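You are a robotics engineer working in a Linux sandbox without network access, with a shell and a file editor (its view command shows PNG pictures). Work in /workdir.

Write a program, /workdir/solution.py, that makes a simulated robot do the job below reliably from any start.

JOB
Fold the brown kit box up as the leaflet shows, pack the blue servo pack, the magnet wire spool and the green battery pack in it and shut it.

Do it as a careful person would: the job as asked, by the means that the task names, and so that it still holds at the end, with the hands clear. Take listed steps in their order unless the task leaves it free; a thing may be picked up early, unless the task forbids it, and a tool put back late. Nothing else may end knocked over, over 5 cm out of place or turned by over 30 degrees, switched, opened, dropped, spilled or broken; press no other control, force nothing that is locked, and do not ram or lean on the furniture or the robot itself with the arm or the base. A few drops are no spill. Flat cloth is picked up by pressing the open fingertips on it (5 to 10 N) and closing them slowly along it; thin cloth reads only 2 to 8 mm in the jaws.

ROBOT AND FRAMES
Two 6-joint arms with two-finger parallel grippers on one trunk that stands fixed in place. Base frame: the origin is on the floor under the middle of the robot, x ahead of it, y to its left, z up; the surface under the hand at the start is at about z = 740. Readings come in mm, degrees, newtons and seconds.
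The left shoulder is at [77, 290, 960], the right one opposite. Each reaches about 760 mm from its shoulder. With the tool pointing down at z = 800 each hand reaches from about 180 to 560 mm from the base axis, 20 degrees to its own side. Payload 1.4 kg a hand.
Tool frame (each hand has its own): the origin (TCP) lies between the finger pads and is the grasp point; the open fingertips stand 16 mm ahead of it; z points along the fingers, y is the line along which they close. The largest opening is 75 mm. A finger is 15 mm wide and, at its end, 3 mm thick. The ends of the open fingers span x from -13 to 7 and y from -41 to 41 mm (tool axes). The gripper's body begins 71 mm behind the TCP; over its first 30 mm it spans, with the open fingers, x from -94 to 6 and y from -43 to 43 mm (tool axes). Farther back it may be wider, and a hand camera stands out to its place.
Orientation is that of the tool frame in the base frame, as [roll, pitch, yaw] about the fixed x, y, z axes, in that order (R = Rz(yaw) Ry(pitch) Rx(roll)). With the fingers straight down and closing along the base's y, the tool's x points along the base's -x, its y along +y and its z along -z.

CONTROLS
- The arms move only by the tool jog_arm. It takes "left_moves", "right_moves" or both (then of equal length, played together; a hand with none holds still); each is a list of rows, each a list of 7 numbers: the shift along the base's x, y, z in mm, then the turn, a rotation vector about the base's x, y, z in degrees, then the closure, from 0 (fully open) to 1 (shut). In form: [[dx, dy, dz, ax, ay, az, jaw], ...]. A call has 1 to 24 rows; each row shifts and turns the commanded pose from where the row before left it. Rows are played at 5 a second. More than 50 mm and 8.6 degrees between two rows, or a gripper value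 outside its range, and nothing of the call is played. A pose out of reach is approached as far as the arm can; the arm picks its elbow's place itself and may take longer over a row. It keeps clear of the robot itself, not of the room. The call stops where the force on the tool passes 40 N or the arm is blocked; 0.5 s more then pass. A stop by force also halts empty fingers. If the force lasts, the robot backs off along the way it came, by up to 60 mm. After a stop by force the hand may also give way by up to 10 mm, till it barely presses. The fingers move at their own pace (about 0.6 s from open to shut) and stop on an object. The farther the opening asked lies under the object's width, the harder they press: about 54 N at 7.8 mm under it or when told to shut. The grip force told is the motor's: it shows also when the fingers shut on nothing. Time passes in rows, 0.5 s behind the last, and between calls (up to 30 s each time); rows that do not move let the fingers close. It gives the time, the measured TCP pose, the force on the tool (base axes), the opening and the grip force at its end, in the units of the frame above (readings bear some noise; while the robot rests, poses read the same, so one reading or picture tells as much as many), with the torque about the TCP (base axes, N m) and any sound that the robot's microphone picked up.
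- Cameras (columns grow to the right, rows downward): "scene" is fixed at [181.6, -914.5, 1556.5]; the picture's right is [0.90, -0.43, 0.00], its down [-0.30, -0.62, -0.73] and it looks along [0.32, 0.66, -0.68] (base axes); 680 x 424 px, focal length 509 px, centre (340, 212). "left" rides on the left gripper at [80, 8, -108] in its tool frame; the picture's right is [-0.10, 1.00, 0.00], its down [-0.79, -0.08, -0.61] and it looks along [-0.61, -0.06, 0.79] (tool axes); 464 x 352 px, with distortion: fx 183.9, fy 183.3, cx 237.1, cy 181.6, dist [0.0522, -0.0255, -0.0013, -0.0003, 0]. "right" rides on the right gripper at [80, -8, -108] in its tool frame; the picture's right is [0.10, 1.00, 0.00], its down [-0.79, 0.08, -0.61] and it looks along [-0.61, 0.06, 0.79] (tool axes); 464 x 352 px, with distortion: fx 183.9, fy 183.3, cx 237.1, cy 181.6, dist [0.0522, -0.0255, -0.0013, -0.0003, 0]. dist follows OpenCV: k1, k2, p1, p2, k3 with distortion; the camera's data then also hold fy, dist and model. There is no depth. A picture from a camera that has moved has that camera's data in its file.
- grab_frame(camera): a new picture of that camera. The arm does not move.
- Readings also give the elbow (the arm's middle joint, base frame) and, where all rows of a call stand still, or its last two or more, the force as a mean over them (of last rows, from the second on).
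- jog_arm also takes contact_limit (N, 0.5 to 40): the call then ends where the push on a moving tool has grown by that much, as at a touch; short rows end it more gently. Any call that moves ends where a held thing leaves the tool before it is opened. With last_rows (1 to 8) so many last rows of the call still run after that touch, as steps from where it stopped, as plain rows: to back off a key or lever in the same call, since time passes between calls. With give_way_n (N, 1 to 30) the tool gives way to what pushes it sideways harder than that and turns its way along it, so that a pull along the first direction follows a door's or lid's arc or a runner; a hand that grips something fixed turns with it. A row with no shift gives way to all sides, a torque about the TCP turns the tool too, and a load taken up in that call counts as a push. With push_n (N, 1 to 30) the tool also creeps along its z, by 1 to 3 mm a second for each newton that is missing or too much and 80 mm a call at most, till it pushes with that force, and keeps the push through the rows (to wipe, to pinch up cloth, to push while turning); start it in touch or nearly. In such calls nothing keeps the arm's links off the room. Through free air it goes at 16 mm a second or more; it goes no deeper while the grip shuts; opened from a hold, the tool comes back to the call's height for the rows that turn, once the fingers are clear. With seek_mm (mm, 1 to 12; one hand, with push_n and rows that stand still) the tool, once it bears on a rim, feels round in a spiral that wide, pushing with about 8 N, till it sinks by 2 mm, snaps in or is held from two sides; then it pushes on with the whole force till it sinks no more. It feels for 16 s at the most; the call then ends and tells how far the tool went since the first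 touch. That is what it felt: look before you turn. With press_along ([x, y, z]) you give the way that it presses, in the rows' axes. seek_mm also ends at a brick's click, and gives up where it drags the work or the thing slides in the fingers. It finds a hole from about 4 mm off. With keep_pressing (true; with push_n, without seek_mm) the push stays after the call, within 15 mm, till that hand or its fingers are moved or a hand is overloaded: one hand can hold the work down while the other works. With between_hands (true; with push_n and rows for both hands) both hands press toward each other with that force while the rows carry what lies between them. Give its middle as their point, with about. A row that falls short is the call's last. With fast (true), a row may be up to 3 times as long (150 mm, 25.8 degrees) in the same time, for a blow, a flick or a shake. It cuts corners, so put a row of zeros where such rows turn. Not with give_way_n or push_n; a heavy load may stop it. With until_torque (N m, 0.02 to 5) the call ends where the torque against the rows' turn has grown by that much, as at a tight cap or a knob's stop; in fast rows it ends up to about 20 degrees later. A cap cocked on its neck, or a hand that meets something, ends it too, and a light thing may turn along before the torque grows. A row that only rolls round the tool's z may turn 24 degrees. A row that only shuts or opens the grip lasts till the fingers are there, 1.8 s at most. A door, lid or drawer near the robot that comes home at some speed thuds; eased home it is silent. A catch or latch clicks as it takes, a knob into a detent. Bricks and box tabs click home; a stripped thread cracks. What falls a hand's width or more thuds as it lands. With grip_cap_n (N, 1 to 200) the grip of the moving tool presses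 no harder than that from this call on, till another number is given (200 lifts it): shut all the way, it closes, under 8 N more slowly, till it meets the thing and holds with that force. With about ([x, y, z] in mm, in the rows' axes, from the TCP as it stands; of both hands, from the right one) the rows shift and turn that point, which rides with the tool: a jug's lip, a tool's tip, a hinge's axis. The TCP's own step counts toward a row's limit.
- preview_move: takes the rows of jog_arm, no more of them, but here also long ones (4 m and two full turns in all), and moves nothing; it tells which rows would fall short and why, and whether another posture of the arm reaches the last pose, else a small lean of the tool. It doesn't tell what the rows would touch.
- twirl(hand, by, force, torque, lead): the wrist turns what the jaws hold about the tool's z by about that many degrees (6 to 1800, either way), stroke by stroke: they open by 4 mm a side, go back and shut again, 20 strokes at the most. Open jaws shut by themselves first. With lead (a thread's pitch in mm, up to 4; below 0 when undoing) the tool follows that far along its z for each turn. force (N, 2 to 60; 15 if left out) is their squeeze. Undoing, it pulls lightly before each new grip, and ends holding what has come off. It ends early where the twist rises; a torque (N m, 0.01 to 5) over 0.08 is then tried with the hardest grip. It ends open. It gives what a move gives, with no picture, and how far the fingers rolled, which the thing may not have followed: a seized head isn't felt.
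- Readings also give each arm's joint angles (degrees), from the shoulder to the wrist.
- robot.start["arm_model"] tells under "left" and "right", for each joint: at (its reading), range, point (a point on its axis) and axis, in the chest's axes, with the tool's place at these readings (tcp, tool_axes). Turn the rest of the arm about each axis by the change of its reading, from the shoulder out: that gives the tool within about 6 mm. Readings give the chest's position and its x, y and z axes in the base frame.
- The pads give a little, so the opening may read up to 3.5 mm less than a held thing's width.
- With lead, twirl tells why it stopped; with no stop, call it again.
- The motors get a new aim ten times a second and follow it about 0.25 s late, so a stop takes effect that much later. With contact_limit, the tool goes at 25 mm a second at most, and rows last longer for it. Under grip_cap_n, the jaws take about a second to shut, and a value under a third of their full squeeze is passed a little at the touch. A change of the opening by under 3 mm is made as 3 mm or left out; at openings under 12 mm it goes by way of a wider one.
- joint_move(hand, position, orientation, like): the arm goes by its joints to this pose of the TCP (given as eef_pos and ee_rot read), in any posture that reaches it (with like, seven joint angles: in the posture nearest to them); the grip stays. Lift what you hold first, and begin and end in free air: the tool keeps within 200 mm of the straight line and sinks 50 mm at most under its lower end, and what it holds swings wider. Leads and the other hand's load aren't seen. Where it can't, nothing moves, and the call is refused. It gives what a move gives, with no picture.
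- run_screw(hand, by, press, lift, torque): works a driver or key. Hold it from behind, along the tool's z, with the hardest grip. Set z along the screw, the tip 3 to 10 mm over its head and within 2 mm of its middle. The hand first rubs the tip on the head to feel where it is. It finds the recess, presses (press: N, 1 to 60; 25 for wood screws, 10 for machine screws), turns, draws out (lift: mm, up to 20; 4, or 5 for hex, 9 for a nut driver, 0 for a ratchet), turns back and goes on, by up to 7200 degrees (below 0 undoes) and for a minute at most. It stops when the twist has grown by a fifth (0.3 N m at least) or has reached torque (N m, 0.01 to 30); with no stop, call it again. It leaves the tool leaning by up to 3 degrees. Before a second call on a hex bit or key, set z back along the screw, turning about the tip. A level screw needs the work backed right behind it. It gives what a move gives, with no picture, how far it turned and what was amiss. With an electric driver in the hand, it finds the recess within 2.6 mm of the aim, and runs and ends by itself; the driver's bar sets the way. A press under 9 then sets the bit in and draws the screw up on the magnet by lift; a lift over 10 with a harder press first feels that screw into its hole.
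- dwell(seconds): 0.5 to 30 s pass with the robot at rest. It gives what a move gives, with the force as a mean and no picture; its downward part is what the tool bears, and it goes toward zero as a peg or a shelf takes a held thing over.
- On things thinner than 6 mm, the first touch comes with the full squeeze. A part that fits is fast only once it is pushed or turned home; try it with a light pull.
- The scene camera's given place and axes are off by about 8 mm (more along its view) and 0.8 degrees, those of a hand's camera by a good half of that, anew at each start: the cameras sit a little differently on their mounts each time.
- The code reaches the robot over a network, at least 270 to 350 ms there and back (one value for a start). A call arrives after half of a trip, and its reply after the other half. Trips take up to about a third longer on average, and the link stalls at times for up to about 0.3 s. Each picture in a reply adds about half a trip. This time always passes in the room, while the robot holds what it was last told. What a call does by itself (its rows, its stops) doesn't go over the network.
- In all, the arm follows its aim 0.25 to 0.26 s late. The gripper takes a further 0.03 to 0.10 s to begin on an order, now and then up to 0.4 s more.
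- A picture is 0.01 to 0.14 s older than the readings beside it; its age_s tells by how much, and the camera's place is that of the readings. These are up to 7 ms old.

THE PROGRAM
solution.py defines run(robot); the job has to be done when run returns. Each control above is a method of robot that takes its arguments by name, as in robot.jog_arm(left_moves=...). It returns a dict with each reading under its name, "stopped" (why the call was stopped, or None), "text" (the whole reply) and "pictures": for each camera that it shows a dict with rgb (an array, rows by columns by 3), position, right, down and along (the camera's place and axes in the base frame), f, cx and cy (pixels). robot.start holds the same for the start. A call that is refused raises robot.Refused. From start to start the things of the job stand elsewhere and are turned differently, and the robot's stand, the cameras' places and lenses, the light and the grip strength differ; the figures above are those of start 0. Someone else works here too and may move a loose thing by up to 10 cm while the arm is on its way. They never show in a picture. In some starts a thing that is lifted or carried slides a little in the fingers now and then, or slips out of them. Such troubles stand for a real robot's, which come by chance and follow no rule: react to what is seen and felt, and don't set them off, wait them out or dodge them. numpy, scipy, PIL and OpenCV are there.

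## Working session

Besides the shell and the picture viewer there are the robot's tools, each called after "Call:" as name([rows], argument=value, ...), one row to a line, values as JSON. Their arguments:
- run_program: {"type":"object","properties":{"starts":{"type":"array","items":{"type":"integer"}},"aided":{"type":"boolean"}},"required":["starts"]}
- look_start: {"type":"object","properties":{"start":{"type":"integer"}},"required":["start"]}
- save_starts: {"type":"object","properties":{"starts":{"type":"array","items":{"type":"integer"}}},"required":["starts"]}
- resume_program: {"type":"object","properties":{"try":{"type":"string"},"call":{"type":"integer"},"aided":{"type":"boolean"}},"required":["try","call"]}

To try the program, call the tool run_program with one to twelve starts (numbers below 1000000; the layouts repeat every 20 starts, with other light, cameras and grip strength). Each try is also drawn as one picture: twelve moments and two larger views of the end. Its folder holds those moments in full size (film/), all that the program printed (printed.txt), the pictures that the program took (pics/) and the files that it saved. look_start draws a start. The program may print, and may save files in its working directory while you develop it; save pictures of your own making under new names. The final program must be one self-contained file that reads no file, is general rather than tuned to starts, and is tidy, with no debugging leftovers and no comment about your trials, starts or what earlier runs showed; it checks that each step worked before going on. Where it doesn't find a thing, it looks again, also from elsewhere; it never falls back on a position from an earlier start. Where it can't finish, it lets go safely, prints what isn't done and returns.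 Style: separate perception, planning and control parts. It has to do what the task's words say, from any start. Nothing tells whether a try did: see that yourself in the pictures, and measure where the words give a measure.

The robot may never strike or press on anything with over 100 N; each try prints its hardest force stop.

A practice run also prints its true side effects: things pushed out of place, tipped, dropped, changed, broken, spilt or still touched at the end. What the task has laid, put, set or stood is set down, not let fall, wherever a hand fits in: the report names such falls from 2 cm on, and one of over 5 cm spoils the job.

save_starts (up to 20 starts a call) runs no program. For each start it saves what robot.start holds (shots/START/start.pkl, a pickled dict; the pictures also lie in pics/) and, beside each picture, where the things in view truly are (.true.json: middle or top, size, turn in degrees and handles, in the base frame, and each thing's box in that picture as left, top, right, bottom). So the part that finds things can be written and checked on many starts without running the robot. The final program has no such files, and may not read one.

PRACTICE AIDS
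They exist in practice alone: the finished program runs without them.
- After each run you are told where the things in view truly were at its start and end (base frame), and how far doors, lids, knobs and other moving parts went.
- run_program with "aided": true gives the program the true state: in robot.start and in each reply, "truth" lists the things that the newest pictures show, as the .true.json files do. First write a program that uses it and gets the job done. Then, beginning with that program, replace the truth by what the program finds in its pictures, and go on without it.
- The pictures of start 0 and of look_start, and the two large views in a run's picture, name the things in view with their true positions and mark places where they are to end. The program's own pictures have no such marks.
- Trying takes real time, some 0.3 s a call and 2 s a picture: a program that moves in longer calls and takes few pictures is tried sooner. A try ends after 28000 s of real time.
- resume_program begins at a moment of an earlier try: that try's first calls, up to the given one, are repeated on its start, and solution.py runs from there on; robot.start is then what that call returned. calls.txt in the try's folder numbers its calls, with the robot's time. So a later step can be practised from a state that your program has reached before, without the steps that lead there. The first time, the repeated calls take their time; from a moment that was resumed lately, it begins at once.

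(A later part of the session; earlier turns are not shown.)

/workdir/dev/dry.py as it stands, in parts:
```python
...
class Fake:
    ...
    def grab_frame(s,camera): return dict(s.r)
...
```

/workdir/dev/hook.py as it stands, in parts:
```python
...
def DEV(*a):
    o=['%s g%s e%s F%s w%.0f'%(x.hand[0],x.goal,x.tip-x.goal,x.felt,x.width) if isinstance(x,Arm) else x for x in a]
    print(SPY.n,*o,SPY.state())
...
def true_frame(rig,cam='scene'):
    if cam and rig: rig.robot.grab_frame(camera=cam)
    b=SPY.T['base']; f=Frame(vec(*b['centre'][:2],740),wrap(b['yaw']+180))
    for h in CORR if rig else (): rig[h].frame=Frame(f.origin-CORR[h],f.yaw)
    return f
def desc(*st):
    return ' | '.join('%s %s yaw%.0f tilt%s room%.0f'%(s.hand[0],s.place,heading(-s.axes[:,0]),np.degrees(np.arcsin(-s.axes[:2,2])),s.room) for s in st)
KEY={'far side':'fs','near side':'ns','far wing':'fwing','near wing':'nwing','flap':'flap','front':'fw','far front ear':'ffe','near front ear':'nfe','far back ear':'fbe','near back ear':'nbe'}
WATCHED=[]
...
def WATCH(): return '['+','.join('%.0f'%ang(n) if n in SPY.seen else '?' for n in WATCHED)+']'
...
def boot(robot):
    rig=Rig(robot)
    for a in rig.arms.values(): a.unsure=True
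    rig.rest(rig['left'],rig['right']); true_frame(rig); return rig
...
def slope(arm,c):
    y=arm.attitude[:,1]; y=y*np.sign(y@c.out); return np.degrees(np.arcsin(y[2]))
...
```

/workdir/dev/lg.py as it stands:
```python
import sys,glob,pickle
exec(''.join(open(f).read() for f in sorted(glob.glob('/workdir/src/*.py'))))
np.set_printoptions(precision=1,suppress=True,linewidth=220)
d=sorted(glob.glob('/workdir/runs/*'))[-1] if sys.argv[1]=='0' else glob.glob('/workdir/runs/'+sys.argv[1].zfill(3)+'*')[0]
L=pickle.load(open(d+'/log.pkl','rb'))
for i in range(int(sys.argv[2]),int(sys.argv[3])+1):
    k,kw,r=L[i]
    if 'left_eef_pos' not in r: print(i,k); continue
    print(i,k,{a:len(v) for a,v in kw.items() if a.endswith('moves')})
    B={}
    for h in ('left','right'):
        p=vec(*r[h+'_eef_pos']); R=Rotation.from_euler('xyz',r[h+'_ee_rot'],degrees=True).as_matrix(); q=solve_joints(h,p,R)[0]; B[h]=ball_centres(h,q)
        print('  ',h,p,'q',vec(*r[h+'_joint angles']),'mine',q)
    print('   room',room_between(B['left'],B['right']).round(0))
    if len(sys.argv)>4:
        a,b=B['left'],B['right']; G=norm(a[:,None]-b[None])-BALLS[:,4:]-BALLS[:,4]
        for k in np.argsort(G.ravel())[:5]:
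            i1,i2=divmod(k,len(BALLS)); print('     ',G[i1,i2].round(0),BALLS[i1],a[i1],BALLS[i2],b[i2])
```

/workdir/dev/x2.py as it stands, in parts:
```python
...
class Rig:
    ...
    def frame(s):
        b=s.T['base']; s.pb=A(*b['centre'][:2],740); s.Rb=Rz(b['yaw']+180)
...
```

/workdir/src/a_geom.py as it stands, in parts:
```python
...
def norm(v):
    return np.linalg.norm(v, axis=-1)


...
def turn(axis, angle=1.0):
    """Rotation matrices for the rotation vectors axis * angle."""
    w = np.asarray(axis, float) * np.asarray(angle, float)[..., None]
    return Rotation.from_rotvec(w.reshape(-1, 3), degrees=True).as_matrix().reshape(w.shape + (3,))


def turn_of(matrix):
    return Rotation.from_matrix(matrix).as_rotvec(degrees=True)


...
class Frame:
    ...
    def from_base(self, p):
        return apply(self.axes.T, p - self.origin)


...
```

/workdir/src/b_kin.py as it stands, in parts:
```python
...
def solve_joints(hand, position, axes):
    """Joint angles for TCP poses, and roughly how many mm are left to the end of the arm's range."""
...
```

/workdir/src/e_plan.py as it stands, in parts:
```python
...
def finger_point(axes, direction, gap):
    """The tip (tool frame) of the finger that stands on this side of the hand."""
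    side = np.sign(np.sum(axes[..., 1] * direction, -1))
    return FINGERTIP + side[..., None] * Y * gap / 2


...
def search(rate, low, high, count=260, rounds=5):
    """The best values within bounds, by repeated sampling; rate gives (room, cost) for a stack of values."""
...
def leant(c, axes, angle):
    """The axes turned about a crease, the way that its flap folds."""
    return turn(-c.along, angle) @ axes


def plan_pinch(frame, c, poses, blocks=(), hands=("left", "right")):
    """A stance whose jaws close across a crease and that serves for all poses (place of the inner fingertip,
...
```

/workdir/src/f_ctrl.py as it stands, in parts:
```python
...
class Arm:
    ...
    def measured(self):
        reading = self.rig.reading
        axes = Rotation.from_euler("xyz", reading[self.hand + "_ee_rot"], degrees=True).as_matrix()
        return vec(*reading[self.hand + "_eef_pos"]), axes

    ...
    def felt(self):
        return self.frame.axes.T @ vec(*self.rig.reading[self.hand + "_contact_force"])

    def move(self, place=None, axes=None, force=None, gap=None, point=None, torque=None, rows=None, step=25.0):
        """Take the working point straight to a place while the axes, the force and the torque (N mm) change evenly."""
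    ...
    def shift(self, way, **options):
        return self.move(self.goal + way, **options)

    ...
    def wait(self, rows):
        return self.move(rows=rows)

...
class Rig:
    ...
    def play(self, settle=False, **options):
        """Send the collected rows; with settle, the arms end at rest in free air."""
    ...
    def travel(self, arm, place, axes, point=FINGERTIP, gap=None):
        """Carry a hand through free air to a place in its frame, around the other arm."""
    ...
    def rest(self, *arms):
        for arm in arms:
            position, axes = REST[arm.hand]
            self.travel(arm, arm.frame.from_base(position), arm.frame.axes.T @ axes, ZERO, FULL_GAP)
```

Call:
resume_program(try="031_start15", call=57, aided=true)

```text
start 15: the program ran to its end; ended at 191 s after 54 calls; force stops 0; side effects: none; picture: runs/033_start15/film.png
truly, at the start (base frame, mm): brown kit box middle [370.0, 62.0, 741.0], turned -179.0 degrees; blue servo pack middle [599.0, 108.0, 752.0], turned 80.0 degrees; brown kit box inside top [370.0, 60.0, 743.0], turned -179.0 degrees; magnet wire spool middle [598.0, -19.0, 751.0], turned 16.0 degrees; green battery pack middle [564.0, -115.0, 751.0], turned -117.0 degrees; brown kit box right lid wing middle [276.0, -137.0, 741.0], turned to 0.0 degrees (shut 90.0, open 0.0); brown kit box right front ear middle [259.0, 160.0, 741.0], turned to -0.0 degrees (shut 90.0, open 0.0); brown kit box front wall middle [368.0, 161.0, 741.0], turned to -0.0 degrees (shut 90.0, open 0.0); brown kit box lid middle [374.0, -132.0, 741.0], turned to 0.0 degrees (shut 90.0, open 0.0); brown kit box wall top middle [367.0, 189.0, 741.0], turned to -0.0 degrees (shut 90.0, open 0.0); brown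 kit box right side middle [261.0, 59.0, 741.0], turned to -0.0 degrees (shut 90.0, open 0.0); brown kit box right back ear middle [264.0, -39.0, 741.0], turned to 0.0 degrees (shut 90.0, open 0.0); brown kit box inner wall middle [367.0, 216.0, 741.0], turned to 0.0 degrees (shut 90.0, open 0.0); brown kit box back wall middle [372.0, -38.0, 741.0], turned to -0.0 degrees (shut 90.0, open 0.0); brown kit box lid flap middle [376.0, -221.0, 741.0], turned to 0.0 degrees (shut 90.0, open 0.0); brown kit box left lid wing middle [472.0, -133.0, 741.0], turned to 0.0 degrees (shut 90.0, open 0.0)
truly, at the end (base frame, mm): brown kit box middle [378.0, 62.0, 742.0], turned -179.0 degrees; blue servo pack middle [599.0, 108.0, 752.0], turned 80.0 degrees; brown kit box inside top [378.0, 60.0, 743.0], turned -179.0 degrees; magnet wire spool middle [598.0, -19.0, 751.0], turned 16.0 degrees; green battery pack middle [564.0, -115.0, 751.0], turned -117.0 degrees; red t-shirt middle [345.0, 402.0, 775.0], its own corners (two of the hem, then the upper outer ends) [[300.0, 396.0, 743.0], [340.0, 389.0, 741.0], [391.0, 329.0, 741.0], [325.0, 503.0, 741.0]], the middle of its top edge [399.0, 416.0, 747.0], 20% lying open; folded blue t-shirt middle [396.0, -350.0, 771.0], turned -89.0 degrees; folded blue t-shirt middle [399.0, -346.0, 750.0], turned -91.0 degrees; brown kit box inner wall middle [375.0, 216.0, 742.0], turned to -0.0 degrees (shut 90.0, open 0.0); brown kit box lid flap middle [383.0, -221.0, 741.0], turned to 0.0 degrees (shut 90.0, open 0.0); brown kit box right front ear middle [275.0, 160.0, 760.0], turned to 0.0 degrees (shut 90.0, open 0.0); brown kit box wall top middle [375.0, 189.0, 742.0], turned to -0.0 degrees (shut 90.0, open 0.0); brown kit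 box front wall middle [376.0, 161.0, 742.0], turned to 0.2 degrees (shut 90.0, open 0.0); brown kit box right lid wing middle [284.0, -137.0, 742.0], turned to 0.1 degrees (shut 90.0, open 0.0); blue tray middle [329.0, -570.0, 757.0], turned -90.0 degrees; brown kit box lid middle [382.0, -131.0, 742.0], turned to 0.0 degrees (shut 90.0, open 0.0)
truly, parts that move: brown kit box right lid wing turns from 90 (shut) to 0 (open) degrees: 0 at the start, 0 to 0.1 on the way, 0.1 at the end; brown kit box right front ear turns from 90 (shut) to 0 (open) degrees: -0 at the start, -0 to -0 on the way, 0 at the end; brown kit box front wall turns from 90 (shut) to 0 (open) degrees: -0 at the start, -0 to 0.2 on the way, 0.2 at the end; brown kit box lid turns from 90 (shut) to 0 (open) degrees: 0 at the start, 0 to 0 on the way, 0 at the end; brown kit box wall top turns from 90 (shut) to 0 (open) degrees: -0 at the start, -0 to -0 on the way, -0 at the end; brown kit box right side turns from 90 (shut) to 0 (open) degrees: -0 at the start, -0 to 88 on the way, 47.3 at the end; brown kit box right back ear turns from 90 (shut) to 0 (open) degrees: 0 at the start, 0 to 0.5 on the way, 0.5 at the end; brown kit box inner wall turns from 90 (shut) to 0 (open) degrees: 0 at the start, 0 to 0 on the way, -0 at the end
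```

```bash
cd /workdir; ./o
```

```text
l [-0. 45. -0.] yaw-90 tilt[-0.   3.9] room17
8 touch l g[-66.5  45.    2.7] e[-4.1  2.8  1.1] F[-1.7  0.   5.5] w75 sl-1.3 [0] B(380,59,741)1/0 fs=81
9 press l g[-66.5  45.    2.7] e[-8.7  6.4 -4.6] F[-2.7 -0.6 28.5] w75 sl-0.8 [0] B(380,59,741)1/0 fs=81
10 closed l g[-75.2  51.4   2.7] e[ 2.2 -2.7 -1.1] F[-10.1  -0.3  27.3] w62 sl-1.4 [2] B(379,60,741)1/0 ns=2 fs=81
11 torque l g[-75.2  51.4   2.7] e[ 1.6 -3.  -0.8] F[-6.9 -1.3 23.1] w62 sl-0.7 [3] B(379,60,741)1/0 ns=3 fs=81
12 lean 10 l g[-75.2  51.4   2.7] e[ 3.1 -2.3 -1.2] F[-7.1  0.2 21.4] w62 sl8.6 [15] B(379,60,741)1/0 ns=15 fs=81
13 gap 58.0 l g[-75.2  51.4   2.7] e[ 1.  -2.1 -1. ] F[-7.  -0.5 21.6] w60 sl9.6 [16] B(379,60,741)1/0 ns=16 fs=81
14 lean 22 l g[-75.2  51.4   2.7] e[ 2.8 -1.3 -1.3] F[-5.7  0.4 20. ] w59 sl20.7 [31] B(379,60,741)1/0 ns=31 fs=81
15 gap 55.0 l g[-75.2  51.4   2.7] e[ 0.8 -1.1 -1.2] F[-6.1 -0.3 20.2] w56 sl21.4 [30] B(380,59,741)1/0 ns=30 fs=81
16 lean 34 l g[-75.2  51.4   2.7] e[ 2.6 -0.7 -2.6] F[-6.1  0.7 19.5] w54 sl33.1 [11] B(380,59,741)1/0 ns=11 fs=81
17 gap 52.0 l g[-75.2  51.4   2.7] e[ 1.3 -0.5 -1.8] F[-5.4  0.5 19.5] w53 sl33.5 [11] B(380,59,741)1/0 ns=11 fs=81
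18 lean 45 l g[-75.2  51.4   2.7] e[ 1.5 -0.1 -2.5] F[-5.7  0.5 19.8] w53 sl44.4 [11] B(380,59,741)1/0 ns=11 fs=81
19 gap 49.0 l g[-75.2  51.4   2.7] e[ 2.1 -0.1 -3.3] F[-6.4 -0.2 19.5] w48 sl44.4 [11] B(380,59,741)1/0 ns=11 fs=81
21 open l g[-75.2  51.4   2.7] e[ 0.1 -1.9 -1.2] F[ 4.7 -0.7 10. ] w74 sl44.8 [11] B(380,59,741)1/0 ns=11 fs=81
22 released l g[-75.2  51.4  22.7] e[-5.9  3.4 -2.3] F[ 2.6 -2.4 -1.5] w75 sl1.0 [11] B(377,61,742)1/0 ns=11 fs=81
23 touch l g[-65.8  45.    2.7] e[-1.6  3.8  1.1] F[-0.5  0.   4.7] w75 sl-1.7 [11] B(378,61,741)1/0 ns=11 fs=81
24 press l g[-65.8  45.    2.7] e[-6.   7.4 -4.3] F[-1.3 -0.8 28.7] w75 sl-1.8 [11] B(378,61,741)1/0 ns=11 fs=81
25 closed l g[-71.8  52.4   2.7] e[-1.6 -1.8 -1.1] F[-10.   -0.6  26.1] w63 sl-1.9 [13] B(377,61,741)1/0 ns=13 fs=81
26 torque l g[-71.8  52.4   2.7] e[-2.2 -2.1 -0.7] F[-6.7 -0.7 22. ] w63 sl-1.0 [14] B(377,61,741)1/0 ns=14 fs=81
27 lean 10 l g[-71.8  52.4   2.7] e[-0.4 -1.7 -1. ] F[-7.5 -0.6 22.7] w62 sl8.5 [27] B(377,61,741)1/0 ns=27 fs=81
28 gap 58.0 l g[-71.8  52.4   2.7] e[-2.6 -1.3 -0.9] F[-6.7 -0.8 21.1] w60 sl9.5 [28] B(377,61,741)1/0 ns=28 fs=81
29 lean 22 l g[-71.8  52.4   2.7] e[-0.4 -0.5 -1.8] F[-6.8 -0.3 20. ] w58 sl20.7 [43] B(377,61,741)1/0 ns=43 fs=81
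30 gap 55.0 l g[-71.8  52.4   2.7] e[-2.6 -0.3 -1.5] F[-6.4 -0.1 20.8] w57 sl21.2 [43] B(377,61,741)1/0 ns=43 fs=81
31 lean 34 l g[-71.8  52.4   2.7] e[-1.2  0.1 -2.5] F[-6.7 -0.8 19.9] w54 sl32.7 [57] B(377,61,741)1/0 ns=57 fs=81
32 gap 52.0 l g[-71.8  52.4   2.7] e[-3.9  0.2 -2. ] F[-7.  -0.3 18.5] w52 sl33.5 [57] B(377,61,741)1/0 ns=57 fs=81
33 lean 45 l g[-71.8  52.4   2.7] e[-2.9  0.7 -3.2] F[-8.1  1.3 18.4] w51 sl44.0 [69] B(377,61,741)1/0 ns=69 fs=81
34 gap 49.0 l g[-71.8  52.4   2.7] e[-5.9  1.  -3.1] F[-7.9  0.  17.9] w48 sl45.2 [66] B(379,61,741)1/0 ns=66 fs=81
36 open l g[-71.8  52.4   2.7] e[-7.9 -0.7 -0.7] F[ 3.4 -2.6  8.5] w74 sl45.5 [34] B(379,61,741)1/0 ns=34 fs=81
37 released l g[-71.8  52.4  22.7] e[-5.3  4.6 -2.7] F[ 2.2 -2.2 -1.2] w75 sl-0.1 [34] B(379,61,741)1/0 ns=34 fs=81
38 touch l g[-58.9  45.    2.7] e[-1.5  2.8  1.3] F[-0.9 -0.6  5.9] w75 sl-1.8 [34] B(379,61,741)1/0 ns=34 fs=81
39 press l g[-58.9  45.    2.7] e[-6.4  5.8 -5.2] F[-4.8 -1.  28.8] w75 sl-1.3 [34] B(379,61,741)1/0 ns=34 fs=81
40 closed l g[-65.3  50.8   2.7] e[ 1.4 -2.4 -0.9] F[-10.1  -0.8  25.5] w60 sl-2.2 [42] B(377,61,741)1/0 ns=42 fs=80
41 torque l g[-65.3  50.8   2.7] e[ 0.9 -2.8 -1. ] F[-6.2 -0.9 23.7] w60 sl-1.3 [42] B(377,61,741)1/0 ns=42 fs=80
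42 lean 10 l g[-65.3  50.8   2.7] e[ 2.1 -2.2 -1.2] F[-5.5 -0.6 21.3] w60 sl8.3 [52] B(377,61,741)1/0 ns=52 fs=80
43 gap 58.0 l g[-65.3  50.8   2.7] e[ 1.9 -2.3 -1.2] F[-6.3  0.6 20.8] w57 sl9.0 [56] B(377,62,741)1/0 ns=56 fs=80
44 lean 22 l g[-65.3  50.8   2.7] e[ 3.5 -1.3 -2.2] F[-6.1  0.2 20.7] w57 sl20.2 [67] B(377,62,741)1/0 ns=67 fs=80
45 gap 55.0 l g[-65.3  50.8   2.7] e[ 2.1 -1.2 -1.8] F[-6.7 -1.  20.1] w57 sl20.9 [68] B(377,62,741)1/0 ns=68 fs=80
46 lean 34 l g[-65.3  50.8   2.7] e[ 2.8 -0.5 -2. ] F[-5.  -0.3 19.6] w56 sl32.4 [76] B(377,62,741)1/0 ns=76 fs=80
47 gap 52.0 l g[-65.3  50.8   2.7] e[ 1.4 -0.5 -1.9] F[-6.3 -0.1 19.4] w53 sl33.1 [79] B(377,61,741)1/0 ns=79 fs=80
48 lean 45 l g[-65.3  50.8   2.7] e[ 2.  -0.2 -3.3] F[-6.1  0.4 19. ] w51 sl43.7 [87] B(377,61,741)1/0 ns=87 fs=80
49 gap 49.0 l g[-65.3  50.8   2.7] e[-0.6  0.3 -3.1] F[-6.5  0.3 18. ] w48 sl44.7 [88] B(378,61,741)1/0 ns=88 fs=80
51 open l g[-65.3  50.8   2.7] e[-2.5 -1.5 -1.3] F[ 4.5 -1.1  9.6] w74 sl44.4 [47] B(378,61,741)1/0 ns=47 fs=80
52 released l g[-65.3  50.8  22.7] e[-5.4  3.1 -2.8] F[ 2.7 -1.8 -1.8] w75 sl0.5 [47] B(378,62,742)1/0 ns=47 fs=80
end 191.1
```

```bash
cd /workdir; cat >> dev/hook.py <<'E'
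def t_cycle(rig,c,st,P=27,side=6,cap=13,leans=(11,22,33,45),d=None,travel=True,last=18):
    arm=rig[st.hand]; k=KEY[c.panel]; WATCHED[:]=[k] if k!='iw' else ['wt','iw']
    d=75-c.length-8 if d is None else d
    p=c.spot-c.out*d+CARD*Z+st.place; pt=lambda g: finger_point(st.axes,-c.out,g)
    ax=leant(c,st.axes,-2.1); log=[]
    D=lambda *a: log.append('%s:sl%.0f w%.0f N%.0f x%.0f F%.0f%s'%(a[0],slope(arm,c),arm.width,rig.reading[arm.hand+'_finger_force'],(rig[arm.hand].frame.from_base(arm.measured()[0]+arm.measured()[1]@pt(arm.width))-p)@c.out,arm.felt[2],WATCH()))
    if travel:
        rig.travel(arm,p+HOVER*Z,ax,pt(75),75); rig.robot.grab_frame(camera=arm.hand)
    arm.move(p+15*Z,ax,gap=75,point=pt(75)).move(p,step=8).wait(1); rig.play(); D('touch')
    arm.move(force=-P*Z-side*c.out,torque=9*75*c.along).wait(1); rig.play(); D('press')
    ax=leant(c,st.axes,slope(arm,c))
    arm.move(p,ax,rows=1).move(gap=0,point=pt(d+c.length),rows=3); rig.play(grip_cap_n=cap); D('closed')
    arm.move(force=-(P-4)*Z-side*c.out,torque=-330*c.along,point=pt(arm.width),rows=1)
    for lean in leans:
        arm.move(p,leant(c,ax,lean),point=pt(arm.width),rows=3); rig.play(); D(lean)
    arm.move(p,point=pt(arm.width),rows=5); rig.play(grip_cap_n=last); D('hold')
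    rig.robot.grab_frame(camera=arm.hand)
    arm.move(gap=75,point=pt(75),torque=ZERO,force=-12*Z,rows=3).move(p+5*Z,force=ZERO,rows=2).move(p+15*Z,ax); rig.play(grip_cap_n=200); D('released')
    DEV(c.panel,' | '.join(log))
def t_crease(rig,c,blocks=(),n=4,enough=70,**kw):
    f=true_frame(rig,None); p=c.spot-c.out*(66.5-c.length)+CARD*Z
    st=plan_pinch(f,c,[(p+HOVER*Z,0,75,ZERO),(p,0,75,-26*Z),(p,45,60,-26*Z-6*c.out),(p,45,20,-26*Z-6*c.out)],blocks); print(c.panel,desc(st))
    arm=rig[st.hand]
    for k in range(n):
        t_cycle(rig,c,st,travel=k==0,**kw)
        if sum(map(ang,WATCHED))>enough: break
    arm.shift(70*Z); rig.play(); rig.rest(arm); true_frame(rig)
KEY['inner wall']='iw'
E
cat > solution.py <<'E'
exec(open('/workdir/dev/hook.py').read())
@wrapped
def run(robot):
    rig=boot(robot)
    t_crease(rig,NEAR_SIDE,[(88,130,-130,130,48)])
    t_crease(rig,FAR_WING)
    t_crease(rig,FLAP)
E
python dev/dry.py; tail -3 /tmp/dry/out.txt
```

```text
16 lines

127 flap touch:sl-2 w75 N0 x0 F-1[0] | press:sl-3 w75 N0 x-9 F-1[0] | closed:sl-3 w0 N0 x23 F-1[0] | 11:sl5 w0 N0 x-20 F-1[0] | 22:sl13 w0 N0 x-33 F-1[0] | 33:sl20 w0 N0 x-45 F-1[0] | 45:sl29 w0 N0 x-52 F-1[0] | hold:sl29 w0 N0 x-52 F-1[0] | released:sl-3 w75 N0 x0 F-1[0] B(370,62,741)1/0 
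137 flap touch:sl-2 w75 N0 x0 F-1[0] | press:sl-3 w75 N0 x-9 F-1[0] | closed:sl-3 w0 N0 x23 F-1[0] | 11:sl5 w0 N0 x-20 F-1[0] | 22:sl13 w0 N0 x-33 F-1[0] | 33:sl20 w0 N0 x-45 F-1[0] | 45:sl29 w0 N0 x-52 F-1[0] | hold:sl29 w0 N0 x-52 F-1[0] | released:sl-3 w75 N0 x0 F-1[0] B(370,62,741)1/0 
end 0.0
```

Call:
resume_program(try="031_start15", call=57, aided=true)

```text
start 15: the program ran to its end; ended at 196 s after 48 calls; force stops 0; side effects: none; picture: runs/034_start15/film.png
truly, at the start (base frame, mm): brown kit box middle [370.0, 62.0, 741.0], turned -179.0 degrees; blue servo pack middle [599.0, 108.0, 752.0], turned 80.0 degrees; brown kit box inside top [370.0, 60.0, 743.0], turned -179.0 degrees; magnet wire spool middle [598.0, -19.0, 751.0], turned 16.0 degrees; green battery pack middle [564.0, -115.0, 751.0], turned -117.0 degrees; brown kit box right lid wing middle [276.0, -137.0, 741.0], turned to 0.0 degrees (shut 90.0, open 0.0); brown kit box right front ear middle [259.0, 160.0, 741.0], turned to -0.0 degrees (shut 90.0, open 0.0); brown kit box front wall middle [368.0, 161.0, 741.0], turned to -0.0 degrees (shut 90.0, open 0.0); brown kit box lid middle [374.0, -132.0, 741.0], turned to 0.0 degrees (shut 90.0, open 0.0); brown kit box wall top middle [367.0, 189.0, 741.0], turned to -0.0 degrees (shut 90.0, open 0.0); brown kit box right side middle [261.0, 59.0, 741.0], turned to -0.0 degrees (shut 90.0, open 0.0); brown kit box right back ear middle [264.0, -39.0, 741.0], turned to 0.0 degrees (shut 90.0, open 0.0); brown kit box inner wall middle [367.0, 216.0, 741.0], turned to 0.0 degrees (shut 90.0, open 0.0); brown kit box back wall middle [372.0, -38.0, 741.0], turned to -0.0 degrees (shut 90.0, open 0.0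); brown kit box lid flap middle [376.0, -221.0, 741.0], turned to 0.0 degrees (shut 90.0, open 0.0); brown kit box left lid wing middle [472.0, -133.0, 741.0], turned to 0.0 degrees (shut 90.0, open 0.0)
truly, at the end (base frame, mm): brown kit box middle [389.0, 58.0, 742.0], turned -179.0 degrees; blue servo pack middle [599.0, 108.0, 752.0], turned 80.0 degrees; brown kit box inside top [389.0, 57.0, 743.0], turned -179.0 degrees; magnet wire spool middle [598.0, -19.0, 751.0], turned 16.0 degrees; green battery pack middle [564.0, -115.0, 751.0], turned -117.0 degrees; brown kit box left lid wing middle [490.0, -136.0, 749.0], turned to 22.6 degrees (shut 90.0, open 0.0); brown kit box lid middle [393.0, -135.0, 741.0], turned to 0.2 degrees (shut 90.0, open 0.0); brown kit box left back ear middle [480.0, -39.0, 766.0], turned to -0.7 degrees (shut 90.0, open 0.0); brown kit box lid flap middle [395.0, -224.0, 742.0], turned to 0.3 degrees (shut 90.0, open 0.0); brown kit box back wall middle [391.0, -41.0, 742.0], turned to -0.3 degrees (shut 90.0, open 0.0); red t-shirt middle [345.0, 402.0, 775.0], its own corners (two of the hem, then the upper outer ends) [[300.0, 396.0, 743.0], [340.0, 389.0, 741.0], [391.0, 329.0, 741.0], [325.0, 503.0, 741.0]], the middle of its top edge [399.0, 416.0, 747.0], 20% lying open; brown kit box right lid wing middle [295.0, -140.0, 742.0], turned to 0.2 degrees (shut 90.0, open 0.0); brown kit box right back ear middle [300.0, -42.0, 765.0], turned to 0.2 degrees (shut 90.0, open 0.0); brown kit box left side middle [477.0, 60.0, 766.0], turned to 80.4 degrees (shut 90.0, open 0.0); folded blue t-shirt middle [399.0, -346.0, 750.0], turned -91.0 degrees; folded blue t-shirt middle [396.0, -350.0, 771.0], turned -89.0 degrees
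truly, parts that move: brown kit box right lid wing turns from 90 (shut) to 0 (open) degrees: 0 at the start, 0 to 0.2 on the way, 0.2 at the end; brown kit box right front ear turns from 90 (shut) to 0 (open) degrees: -0 at the start, -0.1 to -0 on the way, -0.1 at the end; brown kit box front wall turns from 90 (shut) to 0 (open) degrees: -0 at the start, -0 to 0.3 on the way, 0.2 at the end; brown kit box lid turns from 90 (shut) to 0 (open) degrees: 0 at the start, 0 to 0.2 on the way, 0.2 at the end; brown kit box wall top turns from 90 (shut) to 0 (open) degrees: -0 at the start, -0 to -0 on the way, -0 at the end; brown kit box right side turns from 90 (shut) to 0 (open) degrees: -0 at the start, -0 to 131.1 on the way, 72.3 at the end; brown kit box right back ear turns from 90 (shut) to 0 (open) degrees: 0 at the start, 0 to 0.4 on the way, 0.2 at the end; brown kit box inner wall turns from 90 (shut) to 0 (open) degrees: 0 at the start, 0 to 0 on the way, -0 at the end
```

```bash
cd /workdir; ./o
```

```text
near side l [-0.  42.7 -0. ] yaw-90 tilt[-0.   5.6] room15
17 near side touch:sl-1 w75 N0 x3 F6[0] | press:sl-2 w74 N0 x3 F30[0] | closed:sl-2 w64 N15 x2 F29[0] | 11:sl10 w64 N9 x2 F23[16] | 22:sl21 w61 N8 x1 F22[32] | 33:sl33 w54 N6 x6 F20[44] | 45:sl43 w16 N0 x9 F17[17] | hold:sl44 w0 N2 x8 F19[17] | released:sl-0 w75 N0 x7 F-2[17] B(384,58,742)1/0 ns=17 fs=81
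27 near side touch:sl-2 w75 N0 x1 F4[17] | press:sl-2 w74 N0 x1 F30[17] | closed:sl-3 w62 N6 x1 F26[17] | 11:sl9 w59 N12 x1 F24[33] | 22:sl20 w55 N8 x2 F22[48] | 33:sl32 w48 N6 x6 F21[58] | 45:sl45 w43 N13 x9 F21[65] | hold:sl46 w43 N15 x9 F19[66] | released:sl-1 w75 N0 x6 F-2[34] B(388,57,741)1/0 ns=34 fs=80
37 near side touch:sl-2 w75 N0 x1 F6[34] | press:sl-2 w74 N0 x2 F30[34] | closed:sl-3 w58 N0 x1 F27[34] | 11:sl7 w35 N2 x1 F20[66] | 22:sl19 w3 N14 x5 F19[109] | 33:sl32 w3 N12 x4 F21[122] | 45:sl43 w3 N15 x4 F21[131] | hold:sl44 w3 N15 x4 F22[131] | released:sl-0 w75 N0 x7 F-1[72] B(390,58,742)1/0 ns=72 fs=80
far wing r [0.  1.3 0. ] yaw90 tilt[-0.  0.] room19
48 NOTE [('stopped in row 3 (right hand)', 'the arm was blocked (hand on something outside); the commanded pose is now the measured one')]
ABORT Stopped('stopped in row 3 (right hand): the arm was blocked (hand on something outside); the commanded pose is now the measured one')
end 195.7
```

```bash
cd /workdir; cat dev/cmd.py; python dev/lg.py 34 44 48 | grep -v left; python - <<'E'
import pickle
L=pickle.load(open('runs/034_start15/log.pkl','rb'))
import numpy as np
np.set_printoptions(precision=1,suppress=True,linewidth=200)
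for i in range(44,49):
    k,kw,r=L[i]; print(i,np.array(kw['right_moves']).sum(0),len(kw['right_moves']),r['time_s'],r['right_contact_force'],r['right_ft_torque'],r['right_gripper_width'],r['right_finger_force'],r['right_ee_rot'],[(t['now']) for t in r['truth'] if 'left lid wing' in t['name']])
print(L[48][2]['text'][:1500])
E
```

```text
"""cmd.py runback first last hand: commanded minus measured joints and the force they imply"""
import sys,glob,pickle
exec(open('/workdir/dev/hook.py').read())
d=sorted(glob.glob('/workdir/runs/*'))[-1] if sys.argv[1]=='0' else glob.glob('/workdir/runs/'+sys.argv[1].zfill(3)+'*')[0]
L=pickle.load(open(d+'/log.pkl','rb')); h=sys.argv[4]; P=None
eul=lambda e:Rotation.from_euler('xyz',e,degrees=True).as_matrix()
for i,(k,kw,r) in enumerate(L):
    if h+'_eef_pos' not in r: continue
    M=(vec(*r[h+'_eef_pos']),eul(r[h+'_ee_rot'])); zs=[]
    if k=='joint_move' and kw['hand']==h: P=(vec(*kw['position']),eul(kw['orientation']))
    for row in kw.get(h+'_moves',[]) if P else []: P=(P[0]+row[:3],turn(row[3:6])@P[1]); zs.append(P[0][2])
    if P and int(sys.argv[2])<=i<=int(sys.argv[3]):
        q=solve_joints(h,*M)[0]; print(i,'dq',solve_joints(h,*P)[0]-q,'dp',P[0]-M[0],'F',vec(*r[h+'_contact_force']),'T',r[h+'_ft_torque'],vec(*zs)[-9:])
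    if r.get('stopped'): P=M
44 jog_arm {'right_moves': 5}
   right [ 474.6 -141.1  749.5] q [ 25.6  59.    0.   69.7  54.7  88.6 -66.1] mine [ 25.6  59.   69.8  54.6  -1.4 -66.1]
   room 342.0
45 jog_arm {'right_moves': 4}
   right [ 475.3 -140.7  753.8] q [ 25.5  59.1   0.   68.5  56.2  88.3 -66.1] mine [ 25.5  59.2  68.4  56.2  -1.7 -66. ]
   room 342.0
46 jog_arm {'right_moves': 4}
   right [ 472.  -141.1  759.6] q [ 26.9  49.2   0.   86.4  38.6  91.7 -64.8] mine [ 26.9  49.2  86.4  38.6   1.7 -64.8]
   room 341.0
47 jog_arm {'right_moves': 3}
   right [ 466.  -141.4  763.9] q [ 29.4  41.8   0.  102.2  20.7  97.7 -63.2] mine [ 29.4  41.8 102.1  20.8   7.6 -63.2]
   room 328.0
48 jog_arm {'right_moves': 3}
   right [ 465.8 -141.1  769.6] q [ 31.6  37.1   0.  115.5   0.7 103.7 -62.3] mine [ 31.6  37.1 115.5   0.7  13.7 -62.4]
   room 321.0
44 [-85.4 -14.3 -78.1  -1.7  17.3  -1.9   0. ] 5 188.4 [8.9, 3.5, 28.5] [-0.14, 0.94, -0.05] 74.2 0.0 [176.3, -0.1, -88.3] [0.3]
45 [ 8.6  6.  15.1  0.9 -1.  -0.9  3. ] 4 190.0 [8.6, 2.8, 25.3] [-0.17, 0.7, 0.01] 69.2 14.5 [175.8, 0.0, -88.5] [0.5]
46 [  4.4  -6.1  18.7  -1.7 -12.9   0.3   4. ] 4 191.7 [5.8, 1.0, 19.7] [0.03, 0.79, 0.18] 68.1 9.8 [-174.1, 0.9, -88.3] [17.9]
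47 [-25.1 -10.5   1.6  -1.3  -6.5   0.2   3. ] 3 193.7 [4.6, 0.7, 19.9] [-0.01, 0.57, 0.21] 64.6 7.9 [-162.9, 0.3, -88.4] [36.9]
48 [-20.5 -10.4  -3.3  -1.2  -7.4   1.    3. ] 3 195.7 [0.1, 0.6, -0.9] [0.02, -0.09, -0.08] 50.4 0.0 [-150.2, 1.2, -89.0] [22.6]
time_s: 195.7
left_eef_pos: [289.0, 345.2, 923.4]
left_ee_rot: [179.9, 0.1, 180.0]
left_contact_force: [0.0, 0.6, 0.2]
left_ft_torque: [0.0, 0.0, 0.0]
left_gripper_width: 75.0
left_finger_force: 0.0
left_joint angles: [-9.3, 2.4, 0.0, 115.1, 62.4, 90.1, -9.3]
left_elbow: [91.1, 305.0, 1224.2]
right_eef_pos: [465.8, -141.1, 769.6]
right_ee_rot: [-150.2, 1.2, -89.0]
right_contact_force: [0.1, 0.6, -0.9]
right_ft_torque: [0.02, -0.09, -0.08]
right_gripper_width: 50.4
right_finger_force: 0.0
right_joint angles: [31.6, 37.1, 0.0, 115.5, 0.7, 103.7, -62.3]
right_elbow: [213.1, -206.1, 1171.1]
right joints allow a turn about the tool's z of: [190.0, -50.0]
chest position: [-0.1, -0.1, 960.1]
chest axes: [[1.0, 0.0, 0.0], [0.0, 1.0, 0.0], [0.0, 0.0, 1.0]]
stops so far: 1
stopped in row 3 (right hand): the arm was blocked (hand on something outside); the commanded pose is now the measured one
```

```bash
cd /workdir; python dev/cmd.py 34 43 48 right; python dev/cmd.py 34 8 16 left; grep -l "blocked" runs/*/out.txt; grep -h "blocked" runs/*/out.txt | cut -c1-150
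```

```text
43 dq [-0.3  1.3  0.8 -0.8 -0.4 -0.4] dp [ -4.7  -3.6 -13.1] F [-1.2  0.5  1.8] T [-0.06, 0.03, -0.02] [800.3 781.3 762.4 754.9 747.5 747.5]
44 dq [-0.   9.9  4.8  1.1 -6.2  0.9] dp [-80.2 -18.  -80.1] F [ 8.9  3.5 28.5] T [-0.14, 0.94, -0.05] [725.4 705.  686.3 669.4 669.4]
45 dq [ 0.   8.1  4.8  1.1 -6.6  1.5] dp [-72.3 -12.3 -69.4] F [ 8.6  2.8 25.3] T [-0.17, 0.7, 0.01] [673.1 684.4 684.4 684.4]
46 dq [ 0.4  6.   4.6  1.9 -3.2  3.2] dp [-64.6 -18.  -56.5] F [ 5.8  1.  19.7] T [0.03, 0.79, 0.18] [690.9 699.  701.4 703.1]
47 dq [ 0.1  5.8  5.   6.3 -5.   3.9] dp [-83.7 -28.2 -59.2] F [ 4.6  0.7 19.9] T [-0.01, 0.57, 0.21] [704.2 704.7 704.7]
48 dq [ 0.5  5.6  5.2 11.9 -6.3  4.4] dp [-104.1  -38.9  -68.2] F [ 0.1  0.6 -0.9] T [0.02, -0.09, -0.08] [703.8 702.8 701.4]
8 dq [-0.1  1.2  0.9 -2.1  0.4  0.4] dp [-2.5  0.9 -8.9] F [-1.3  0.2  5.5] T [0.07, -0.05, 0.02] [803.8 785.  766.2 758.7 751.3 751.3]
9 dq [ 0.9  6.1  2.3 -5.9  1.1  1.6] dp [ -9.   13.5 -35.7] F [-6.7 -0.7 29.5] T [0.13, -0.9, 0.06] [743.7 736.1 728.7 721.4 721.4]
10 dq [ 1.7  5.6  1.6 -5.4  1.7  2. ] dp [ -3.3  11.  -32.8] F [-10.2  -0.8  28.6] T [0.15, -0.87, 0.05] [724.9 724.8 724.8 724.8]
11 dq [ 1.3  5.2  1.3 -6.8  0.9  2.1] dp [  4.1   3.8 -34.2] F [-7.7 -0.5 23.4] T [0.1, -0.85, -0.05] [727.1 728.6 729.4 729.6]
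12 dq [  0.9   5.1   0.8 -10.5  -1.4   2.7] dp [ 22.   -4.6 -42.1] F [-6.2  0.2 21.7] T [0.11, -0.57, -0.01] [729.  727.9 726.1]
13 dq [  0.8   4.5   0.4 -15.   -3.1   3.8] dp [ 41.9 -10.8 -54. ] F [-5.   0.7 19.8] T [0.14, -0.28, -0.03] [723.  719.8 716. ]
14 dq [  0.5   3.9  -0.5 -16.2  -3.2   4.2] dp [ 46.  -13.3 -61.7] F [-5.3  2.4 17.3] T [0.14, 0.17, 0.04] [708.5 703.  697. ]
15 dq [  1.    4.3  -0.9 -18.6  -4.7   4.6] dp [ 57.4 -10.5 -70.6] F [-7.9  1.5 18.6] T [0.06, 0.15, -0.03] [680.7 680.7 680.7 680.7 680.7]
runs/014_start15/out.txt
runs/020_start15/out.txt
runs/028_start15/out.txt
runs/034_start15/out.txt
24 NOTE [('stopped', 'stopped in row 11 (left hand): the arm was blocked (arm near the other arm); the commanded pose is now the measured one'), ('sto
26 NOTE [('stopped', 'stopped in row 14 (left hand): the arm was blocked (hand on something outside); the commanded pose is now the measured one'), ('
53 NOTE [('stopped in row 16 (left hand)', 'the arm was blocked (hand on something outside); the commanded pose is now the measured one')]
3 25 20 stopped in row 16 (left hand): the arm was blocked (hand on something outside); the commanded pose is now the measured one
60 NOTE [('stopped in row 16 (left hand)', 'the arm was blocked (hand on something outside); the commanded pose is now the measured one')]
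-4 25 20 stopped in row 16 (left hand): the arm was blocked (hand on something outside); the commanded pose is now the measured one
48 NOTE [('stopped in row 3 (right hand)', 'the arm was blocked (hand on something outside); the commanded pose is now the measured one')]
ABORT Stopped('stopped in row 3 (right hand): the arm was blocked (hand on something outside); the commanded pose is now the measured one')
```

```bash
cd /workdir; cat > dev/blk.py <<'E'
import sys,glob,pickle
exec(open('/workdir/dev/hook.py').read())
eul=lambda e:Rotation.from_euler('xyz',e,degrees=True).as_matrix()
out=[]
for d in sorted(glob.glob('/workdir/runs/*')):
    try: L=pickle.load(open(d+'/log.pkl','rb'))
    except Exception: continue
    for h in('left','right'):
        P=None; M0=None
        for i,(k,kw,r) in enumerate(L):
            if h+'_eef_pos' not in r: continue
            M=(vec(*r[h+'_eef_pos']),eul(r[h+'_ee_rot']))
            if i==0 and r['time_s']==0: P=M
            if k=='joint_move' and kw['hand']==h: P=(vec(*kw['position']),eul(kw['orientation']))
            P0=P; rows=kw.get(h+'_moves',[]); st=str(r.get('stopped') or '')
            if 'row' in st: rows=rows[:int(re.search(r'row (\d+)',st)[1])]
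            for row in rows if P else []: P=(P[0]+row[:3],turn(row[3:6])@P[1])
            if P and rows and M0:
                dq=solve_joints(h,*P)[0]-solve_joints(h,*M)[0]
                out.append((norm(P[0]-M[0]),'blocked' in st and h in st,d[-11:],i,h[0],len(rows),P[0]-M[0],'rot%.0f'%norm(turn_of(P[1]@M[1].T)),'cmd',P[0]-P0[0],'moved',M[0]-M0[0],dq))
            if st: P=M
            M0=M
out.sort(key=lambda o:-o[0])
for o in [o for o in out if o[1]]+[o for o in out if not o[1]][:int(sys.argv[1])]: print('%.0f'%o[0],*o[1:])
E
python dev/blk.py 28
```

```text
Traceback (most recent call last):
  File "/workdir/dev/blk.py", line 10, in <module>
    for i,(k,kw,r) in enumerate(L):
          ^^^^^^^^
ValueError: not enough values to unpack (expected 3, got 2)
```

```bash
cd /workdir; sed -i 's/    for h in(.left.,.right.):/    if len(L[0])!=3: continue\n&/' dev/blk.py; python dev/blk.py 28
```

```text
200 True 028_start15 60 l 16 [-172.8   61.3  -79. ] rot38 cmd [-177.4   58.9  -83.2] moved [ -9.4   2.  -13.3] [-2.7 10.4  8.3 18.3  4.2 -3.6]
179 True 028_start15 53 l 16 [-154.9   52.3  -73.4] rot35 cmd [-161.7   48.6  -84.6] moved [-13.5   3.9 -22.2] [-2.5 10.6  7.3 16.3  3.1 -3.2]
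130 True 034_start15 48 r 3 [-104.1  -38.9  -68.2] rot23 cmd [-20.5 -10.4  -3.3] moved [-0.2  0.3  5.7] [ 0.5  5.6  5.2 11.9 -6.3  4.4]
267 False 026_start15 9 l 13 [ 198.3 -166.5  -64.5] rot79 cmd [ 197.9 -167.6  -65.7] moved [0.1 0.4 0. ] [ -9.9  61.6 -83.1  23.6  23.7  66.5]
261 False 026_start15 11 l 15 [ 188.4 -168.6  -64. ] rot78 cmd [-90.6   6.8 -88.5] moved [-80.7   8.9 -89. ] [ -9.5  51.3 -74.6  25.   27.6  66. ]
217 False 026_start15 13 r 12 [ -75.6  -83.5 -185.8] rot24 cmd [-12.9  -3.6  -3.8] moved [-2.3  1.   0. ] [  0.3  19.4   9.8  -7.2 -10.9   0.8]
211 False 026_start15 16 r 6 [ -67.8  -81.3 -182.4] rot22 cmd [-12.9  -3.6  -3.8] moved [-8.1 -1.9 -3.4] [-0.1 19.4  9.7 -8.8 -9.8  0.6]
209 False 026_start15 8 r 9 [ -67.   -77.4 -182.1] rot22 cmd [ -70.5  -83.4 -179.3] moved [0.1 0.3 0.1] [ 0.1 19.9  9.  -8.9 -9.6 -0.2]
209 False 026_start15 12 r 8 [ -65.   -78.9 -182. ] rot22 cmd [0.3 0.1 0.1] moved [1.2 0.8 0.5] [-0.2 19.2  9.3 -8.2 -9.2  0.6]
209 False 026_start15 14 r 13 [ -62.9  -80.  -182.1] rot22 cmd [12.6  3.5  3.7] moved [-0.1  0.   0. ] [-0.5 19.2  9.3 -8.4 -9.2  0.7]
208 False 026_start15 15 r 2 [ -63.   -79.6 -182. ] rot22 cmd [0.3 0.1 0.1] moved [ 0.4 -0.3  0. ] [-0.4 19.2  9.3 -8.5 -9.2  0.6]
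208 False 026_start15 11 r 15 [ -64.1  -78.2 -181.6] rot22 cmd [12.6  3.5  3.7] moved [9.6 4.1 3.1] [-0.2 19.2  9.3 -8.5 -9.1  0.5]
202 False 026_start15 17 r 13 [ -54.9  -77.8 -178.6] rot20 cmd [12.6  3.5  3.7] moved [-0.3  0.  -0.1] [ -0.9  19.3   9.2 -10.   -8.1   0.4]
202 False 026_start15 18 r 2 [ -54.4  -77.3 -178.2] rot20 cmd [0.3 0.1 0.1] moved [-0.2 -0.4 -0.3] [ -1.   19.2   9.3 -10.3  -8.1   0.3]
200 False 026_start15 19 r 6 [ -54.7  -77.7 -176. ] rot20 cmd [-12.9  -3.6  -3.8] moved [-12.6  -3.2  -6. ] [ -0.9  19.5   9.1 -10.6  -8.2  -0.3]
199 False 026_start15 24 r 7 [ -54.1  -76.9 -175.2] rot20 cmd [-6.2 -1.8 -1.8] moved [-1.2  0.3  0. ] [ -0.9  19.5   9.  -10.7  -8.3  -0.4]
196 False 026_start15 20 r 5 [ -49.4  -75.4 -174.3] rot19 cmd [6.2 1.8 1.8] moved [ 0.9 -0.6  0.1] [ -1.1  19.4   8.9 -11.3  -7.4  -0.4]
149 False 026_start15 36 r 8 [ -64.9  -80.2 -107.1] rot28 cmd [0. 0. 0.] moved [6.8 3.3 8.1] [ 1.5  8.4  3.7 10.8 16.6 -1. ]
145 False 028_start15 24 l 14 [-123.4   38.4  -64.8] rot29 cmd [-140.    36.6  -85.1] moved [-25.2   5.9 -31.5] [-2.3  9.6  6.6 11.6  1.5 -3.5]
139 False 026_start15 17 l 13 [-136.2  -25.8   -6.4] rot79 cmd [-93.6   3.1  -6.4] moved [-4.3 -1.2 -2.1] [-4.3  1.5  3.9 24.9 31.6 69. ]
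139 False 026_start15 33 r 9 [-58.1 -77.  -99.4] rot23 cmd [ -68.2  -86.2 -187.7] moved [ -7.4  -3.6 -88.9] [ 0.3  8.8  3.8  7.4 12.5 -2.2]
136 False 026_start15 20 l 5 [-130.3  -31.5   25.6] rot79 cmd [-55.7  -3.7  29.2] moved [-18.2 -31.9   1.6] [-4.1 -2.3 -0.8 32.5 31.6 68.7]
136 False 031_start15 25 r 2 [ -53.   -62.4 -108.6] rot22 cmd [-0.7 -0.1  0. ] moved [0.2 0.1 0.1] [ 1.6  9.   4.5 -0.2 16.5  0.9]
136 False 031_start15 19 r 2 [ -52.7  -62.2 -108.3] rot21 cmd [-0.7 -0.1  0. ] moved [0.6 0.2 1.8] [ 1.6  9.   4.6 -0.5 16.2  1. ]
135 False 031_start15 24 r 15 [ -52.1  -62.2 -108.5] rot22 cmd [-17.3  -2.2  -0.2] moved [-1.2  0.1  0. ] [ 1.6  9.   4.4 -0.2 16.5  1.1]
133 False 031_start15 18 r 15 [ -51.4  -61.9 -106.5] rot21 cmd [-17.3  -2.2  -0.2] moved [-1.7 -0.4 -1.6] [ 1.5  8.7  4.7 -0.6 16.2  1. ]
131 False 026_start15 21 l 24 [-123.8  -33.2   26.1] rot79 cmd [0. 0. 0.] moved [-6.5  1.7 -0.5] [-4.1 -2.2 -0.8 30.8 31.3 69.4]
131 False 026_start15 18 l 2 [-125.6  -34.6    7.9] rot80 cmd [44.1 53.7 17.1] moved [33.5 62.5  2.8] [-4.   1.3  1.3 30.  27.7 72.2]
130 False 027_start15 46 r 7 [-58.9 -73.8 -89.7] rot21 cmd [-6.8 -1.9 -1.9] moved [-0.4  0.1 -0.1] [ -1.1   8.7   4.1   5.7 -11.2   0.7]
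130 False 027_start15 35 r 6 [-58.7 -73.9 -89.5] rot21 cmd [-15.6  -4.2  -4.6] moved [-1.1 -0.1 -0.3] [ -1.2   8.6   4.2   5.5 -11.2   0.6]
130 False 027_start15 18 r 6 [-58.3 -73.8 -89.7] rot21 cmd [-15.1  -4.1  -4.5] moved [-1.3 -0.3 -0.6] [ -1.1   8.7   4.4   5.  -10.9   0.7]
```

```bash
cd /workdir; cat > dev/blk2.py <<'E'
import sys,glob,pickle
exec(open('/workdir/dev/hook.py').read())
eul=lambda e:Rotation.from_euler('xyz',e,degrees=True).as_matrix()
def show(run,call,h):
    L=pickle.load(open(glob.glob('/workdir/runs/%03d*'%run)[0]+'/log.pkl','rb')); P=None
    for i,(k,kw,r) in enumerate(L):
        if h+'_eef_pos' not in r: continue
        M=(vec(*r[h+'_eef_pos']),eul(r[h+'_ee_rot']))
        if i==0 and r['time_s']==0: P=M
        if k=='joint_move' and kw['hand']==h: P=(vec(*kw['position']),eul(kw['orientation']))
        o=[]
        for row in kw.get(h+'_moves',[]) if P else []:
            P=(P[0]+row[:3],turn(row[3:6])@P[1]); d=vec(*row[:3]); o.append('%.0f/%.0f/%.0f'%(norm(d),norm(P[0]-M[0]),(P[0]-M[0])@d/(norm(d)+1e-9)))
        if i==call: print(run,call,'dt %.1f'%(r['time_s']-t0),str(r.get('stopped'))[:18],{a:b for a,b in kw.items() if 'moves' not in a},*o); return
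        if r.get('stopped'): P=M
        t0=r['time_s']
for a in [(28,60,'left'),(28,53,'left'),(34,48,'right'),(34,47,'right'),(34,44,'right'),(28,24,'left'),(26,33,'right'),(31,24,'right'),(34,13,'left'),(34,14,'left'),(34,15,'left'),(34,34,'left'),(34,35,'left')]: show(*a)
E
python dev/blk2.py; python - <<'E'
import pickle
for run,i in(('020_start15',26),):
    L=pickle.load(open('/workdir/runs/%s/log.pkl'%run,'rb'))
    print(len(L[i]),[ (k,len(v)) for k,v in L[i][1].items()] if len(L[i])==3 else L[i][0])
E
```

```text
28 60 dt 4.5 stopped in row 16  {} 15/19/19 28/9/8 7/15/15 7/22/22 36/53/51 23/32/-27 3/34/28 3/37/31 29/66/65 29/95/94 28/123/122 28/151/150 0/151/0 30/175/148 29/200/169 0/200/0
28 53 dt 4.6 stopped in row 16  {} 13/25/23 28/5/3 7/11/10 7/17/17 32/45/43 20/28/-22 3/30/25 3/33/28 26/58/57 26/84/83 25/109/109 25/134/134 0/134/0 30/157/126 29/179/146 0/179/0
34 48 dt 2.0 stopped in row 3 ( {} 10/118/103 7/125/113 6/130/121
34 47 dt 2.0 None {} 10/93/64 9/100/76 8/106/88
34 44 dt 1.8 None {} 30/29/28 29/58/57 29/87/86 29/115/114 0/115/0
28 24 dt 3.6 None {} 13/38/34 15/23/-20 19/11/-2 7/13/6 28/28/25 20/10/-8 3/12/10 3/15/14 47/60/59 46/105/105 0/105/0 29/125/91 28/145/111 0/145/0
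26 33 dt 2.7 None {} 27/63/-61 21/42/-42 21/21/-21 7/14/-13 7/7/-6 7/5/1 48/45/45 48/92/92 47/139/137
31 24 dt 4.4 None {} 0/129/0 0/129/0 0/129/0 0/129/0 0/129/0 0/129/0 0/129/0 0/129/0 0/129/0 0/129/0 0/129/0 0/129/0 0/129/0 9/132/53 9/135/60
34 13 dt 1.7 None {} 10/55/42 8/62/53 8/69/64
34 14 dt 1.6 None {} 13/63/59 8/71/70 7/78/77
34 15 dt 1.9 None {'grip_cap_n': 18} 25/92/88 0/92/0 0/92/0 0/92/0 0/92/0
34 34 dt 1.4 None {} 8/83/82 8/91/88 8/98/91
34 35 dt 1.9 None {'grip_cap_n': 18} 1/96/-95 0/96/0 0/96/0 0/96/0 0/96/0
3 [('goal', 2), ('cmd', 2), ('kw', 0)]
```

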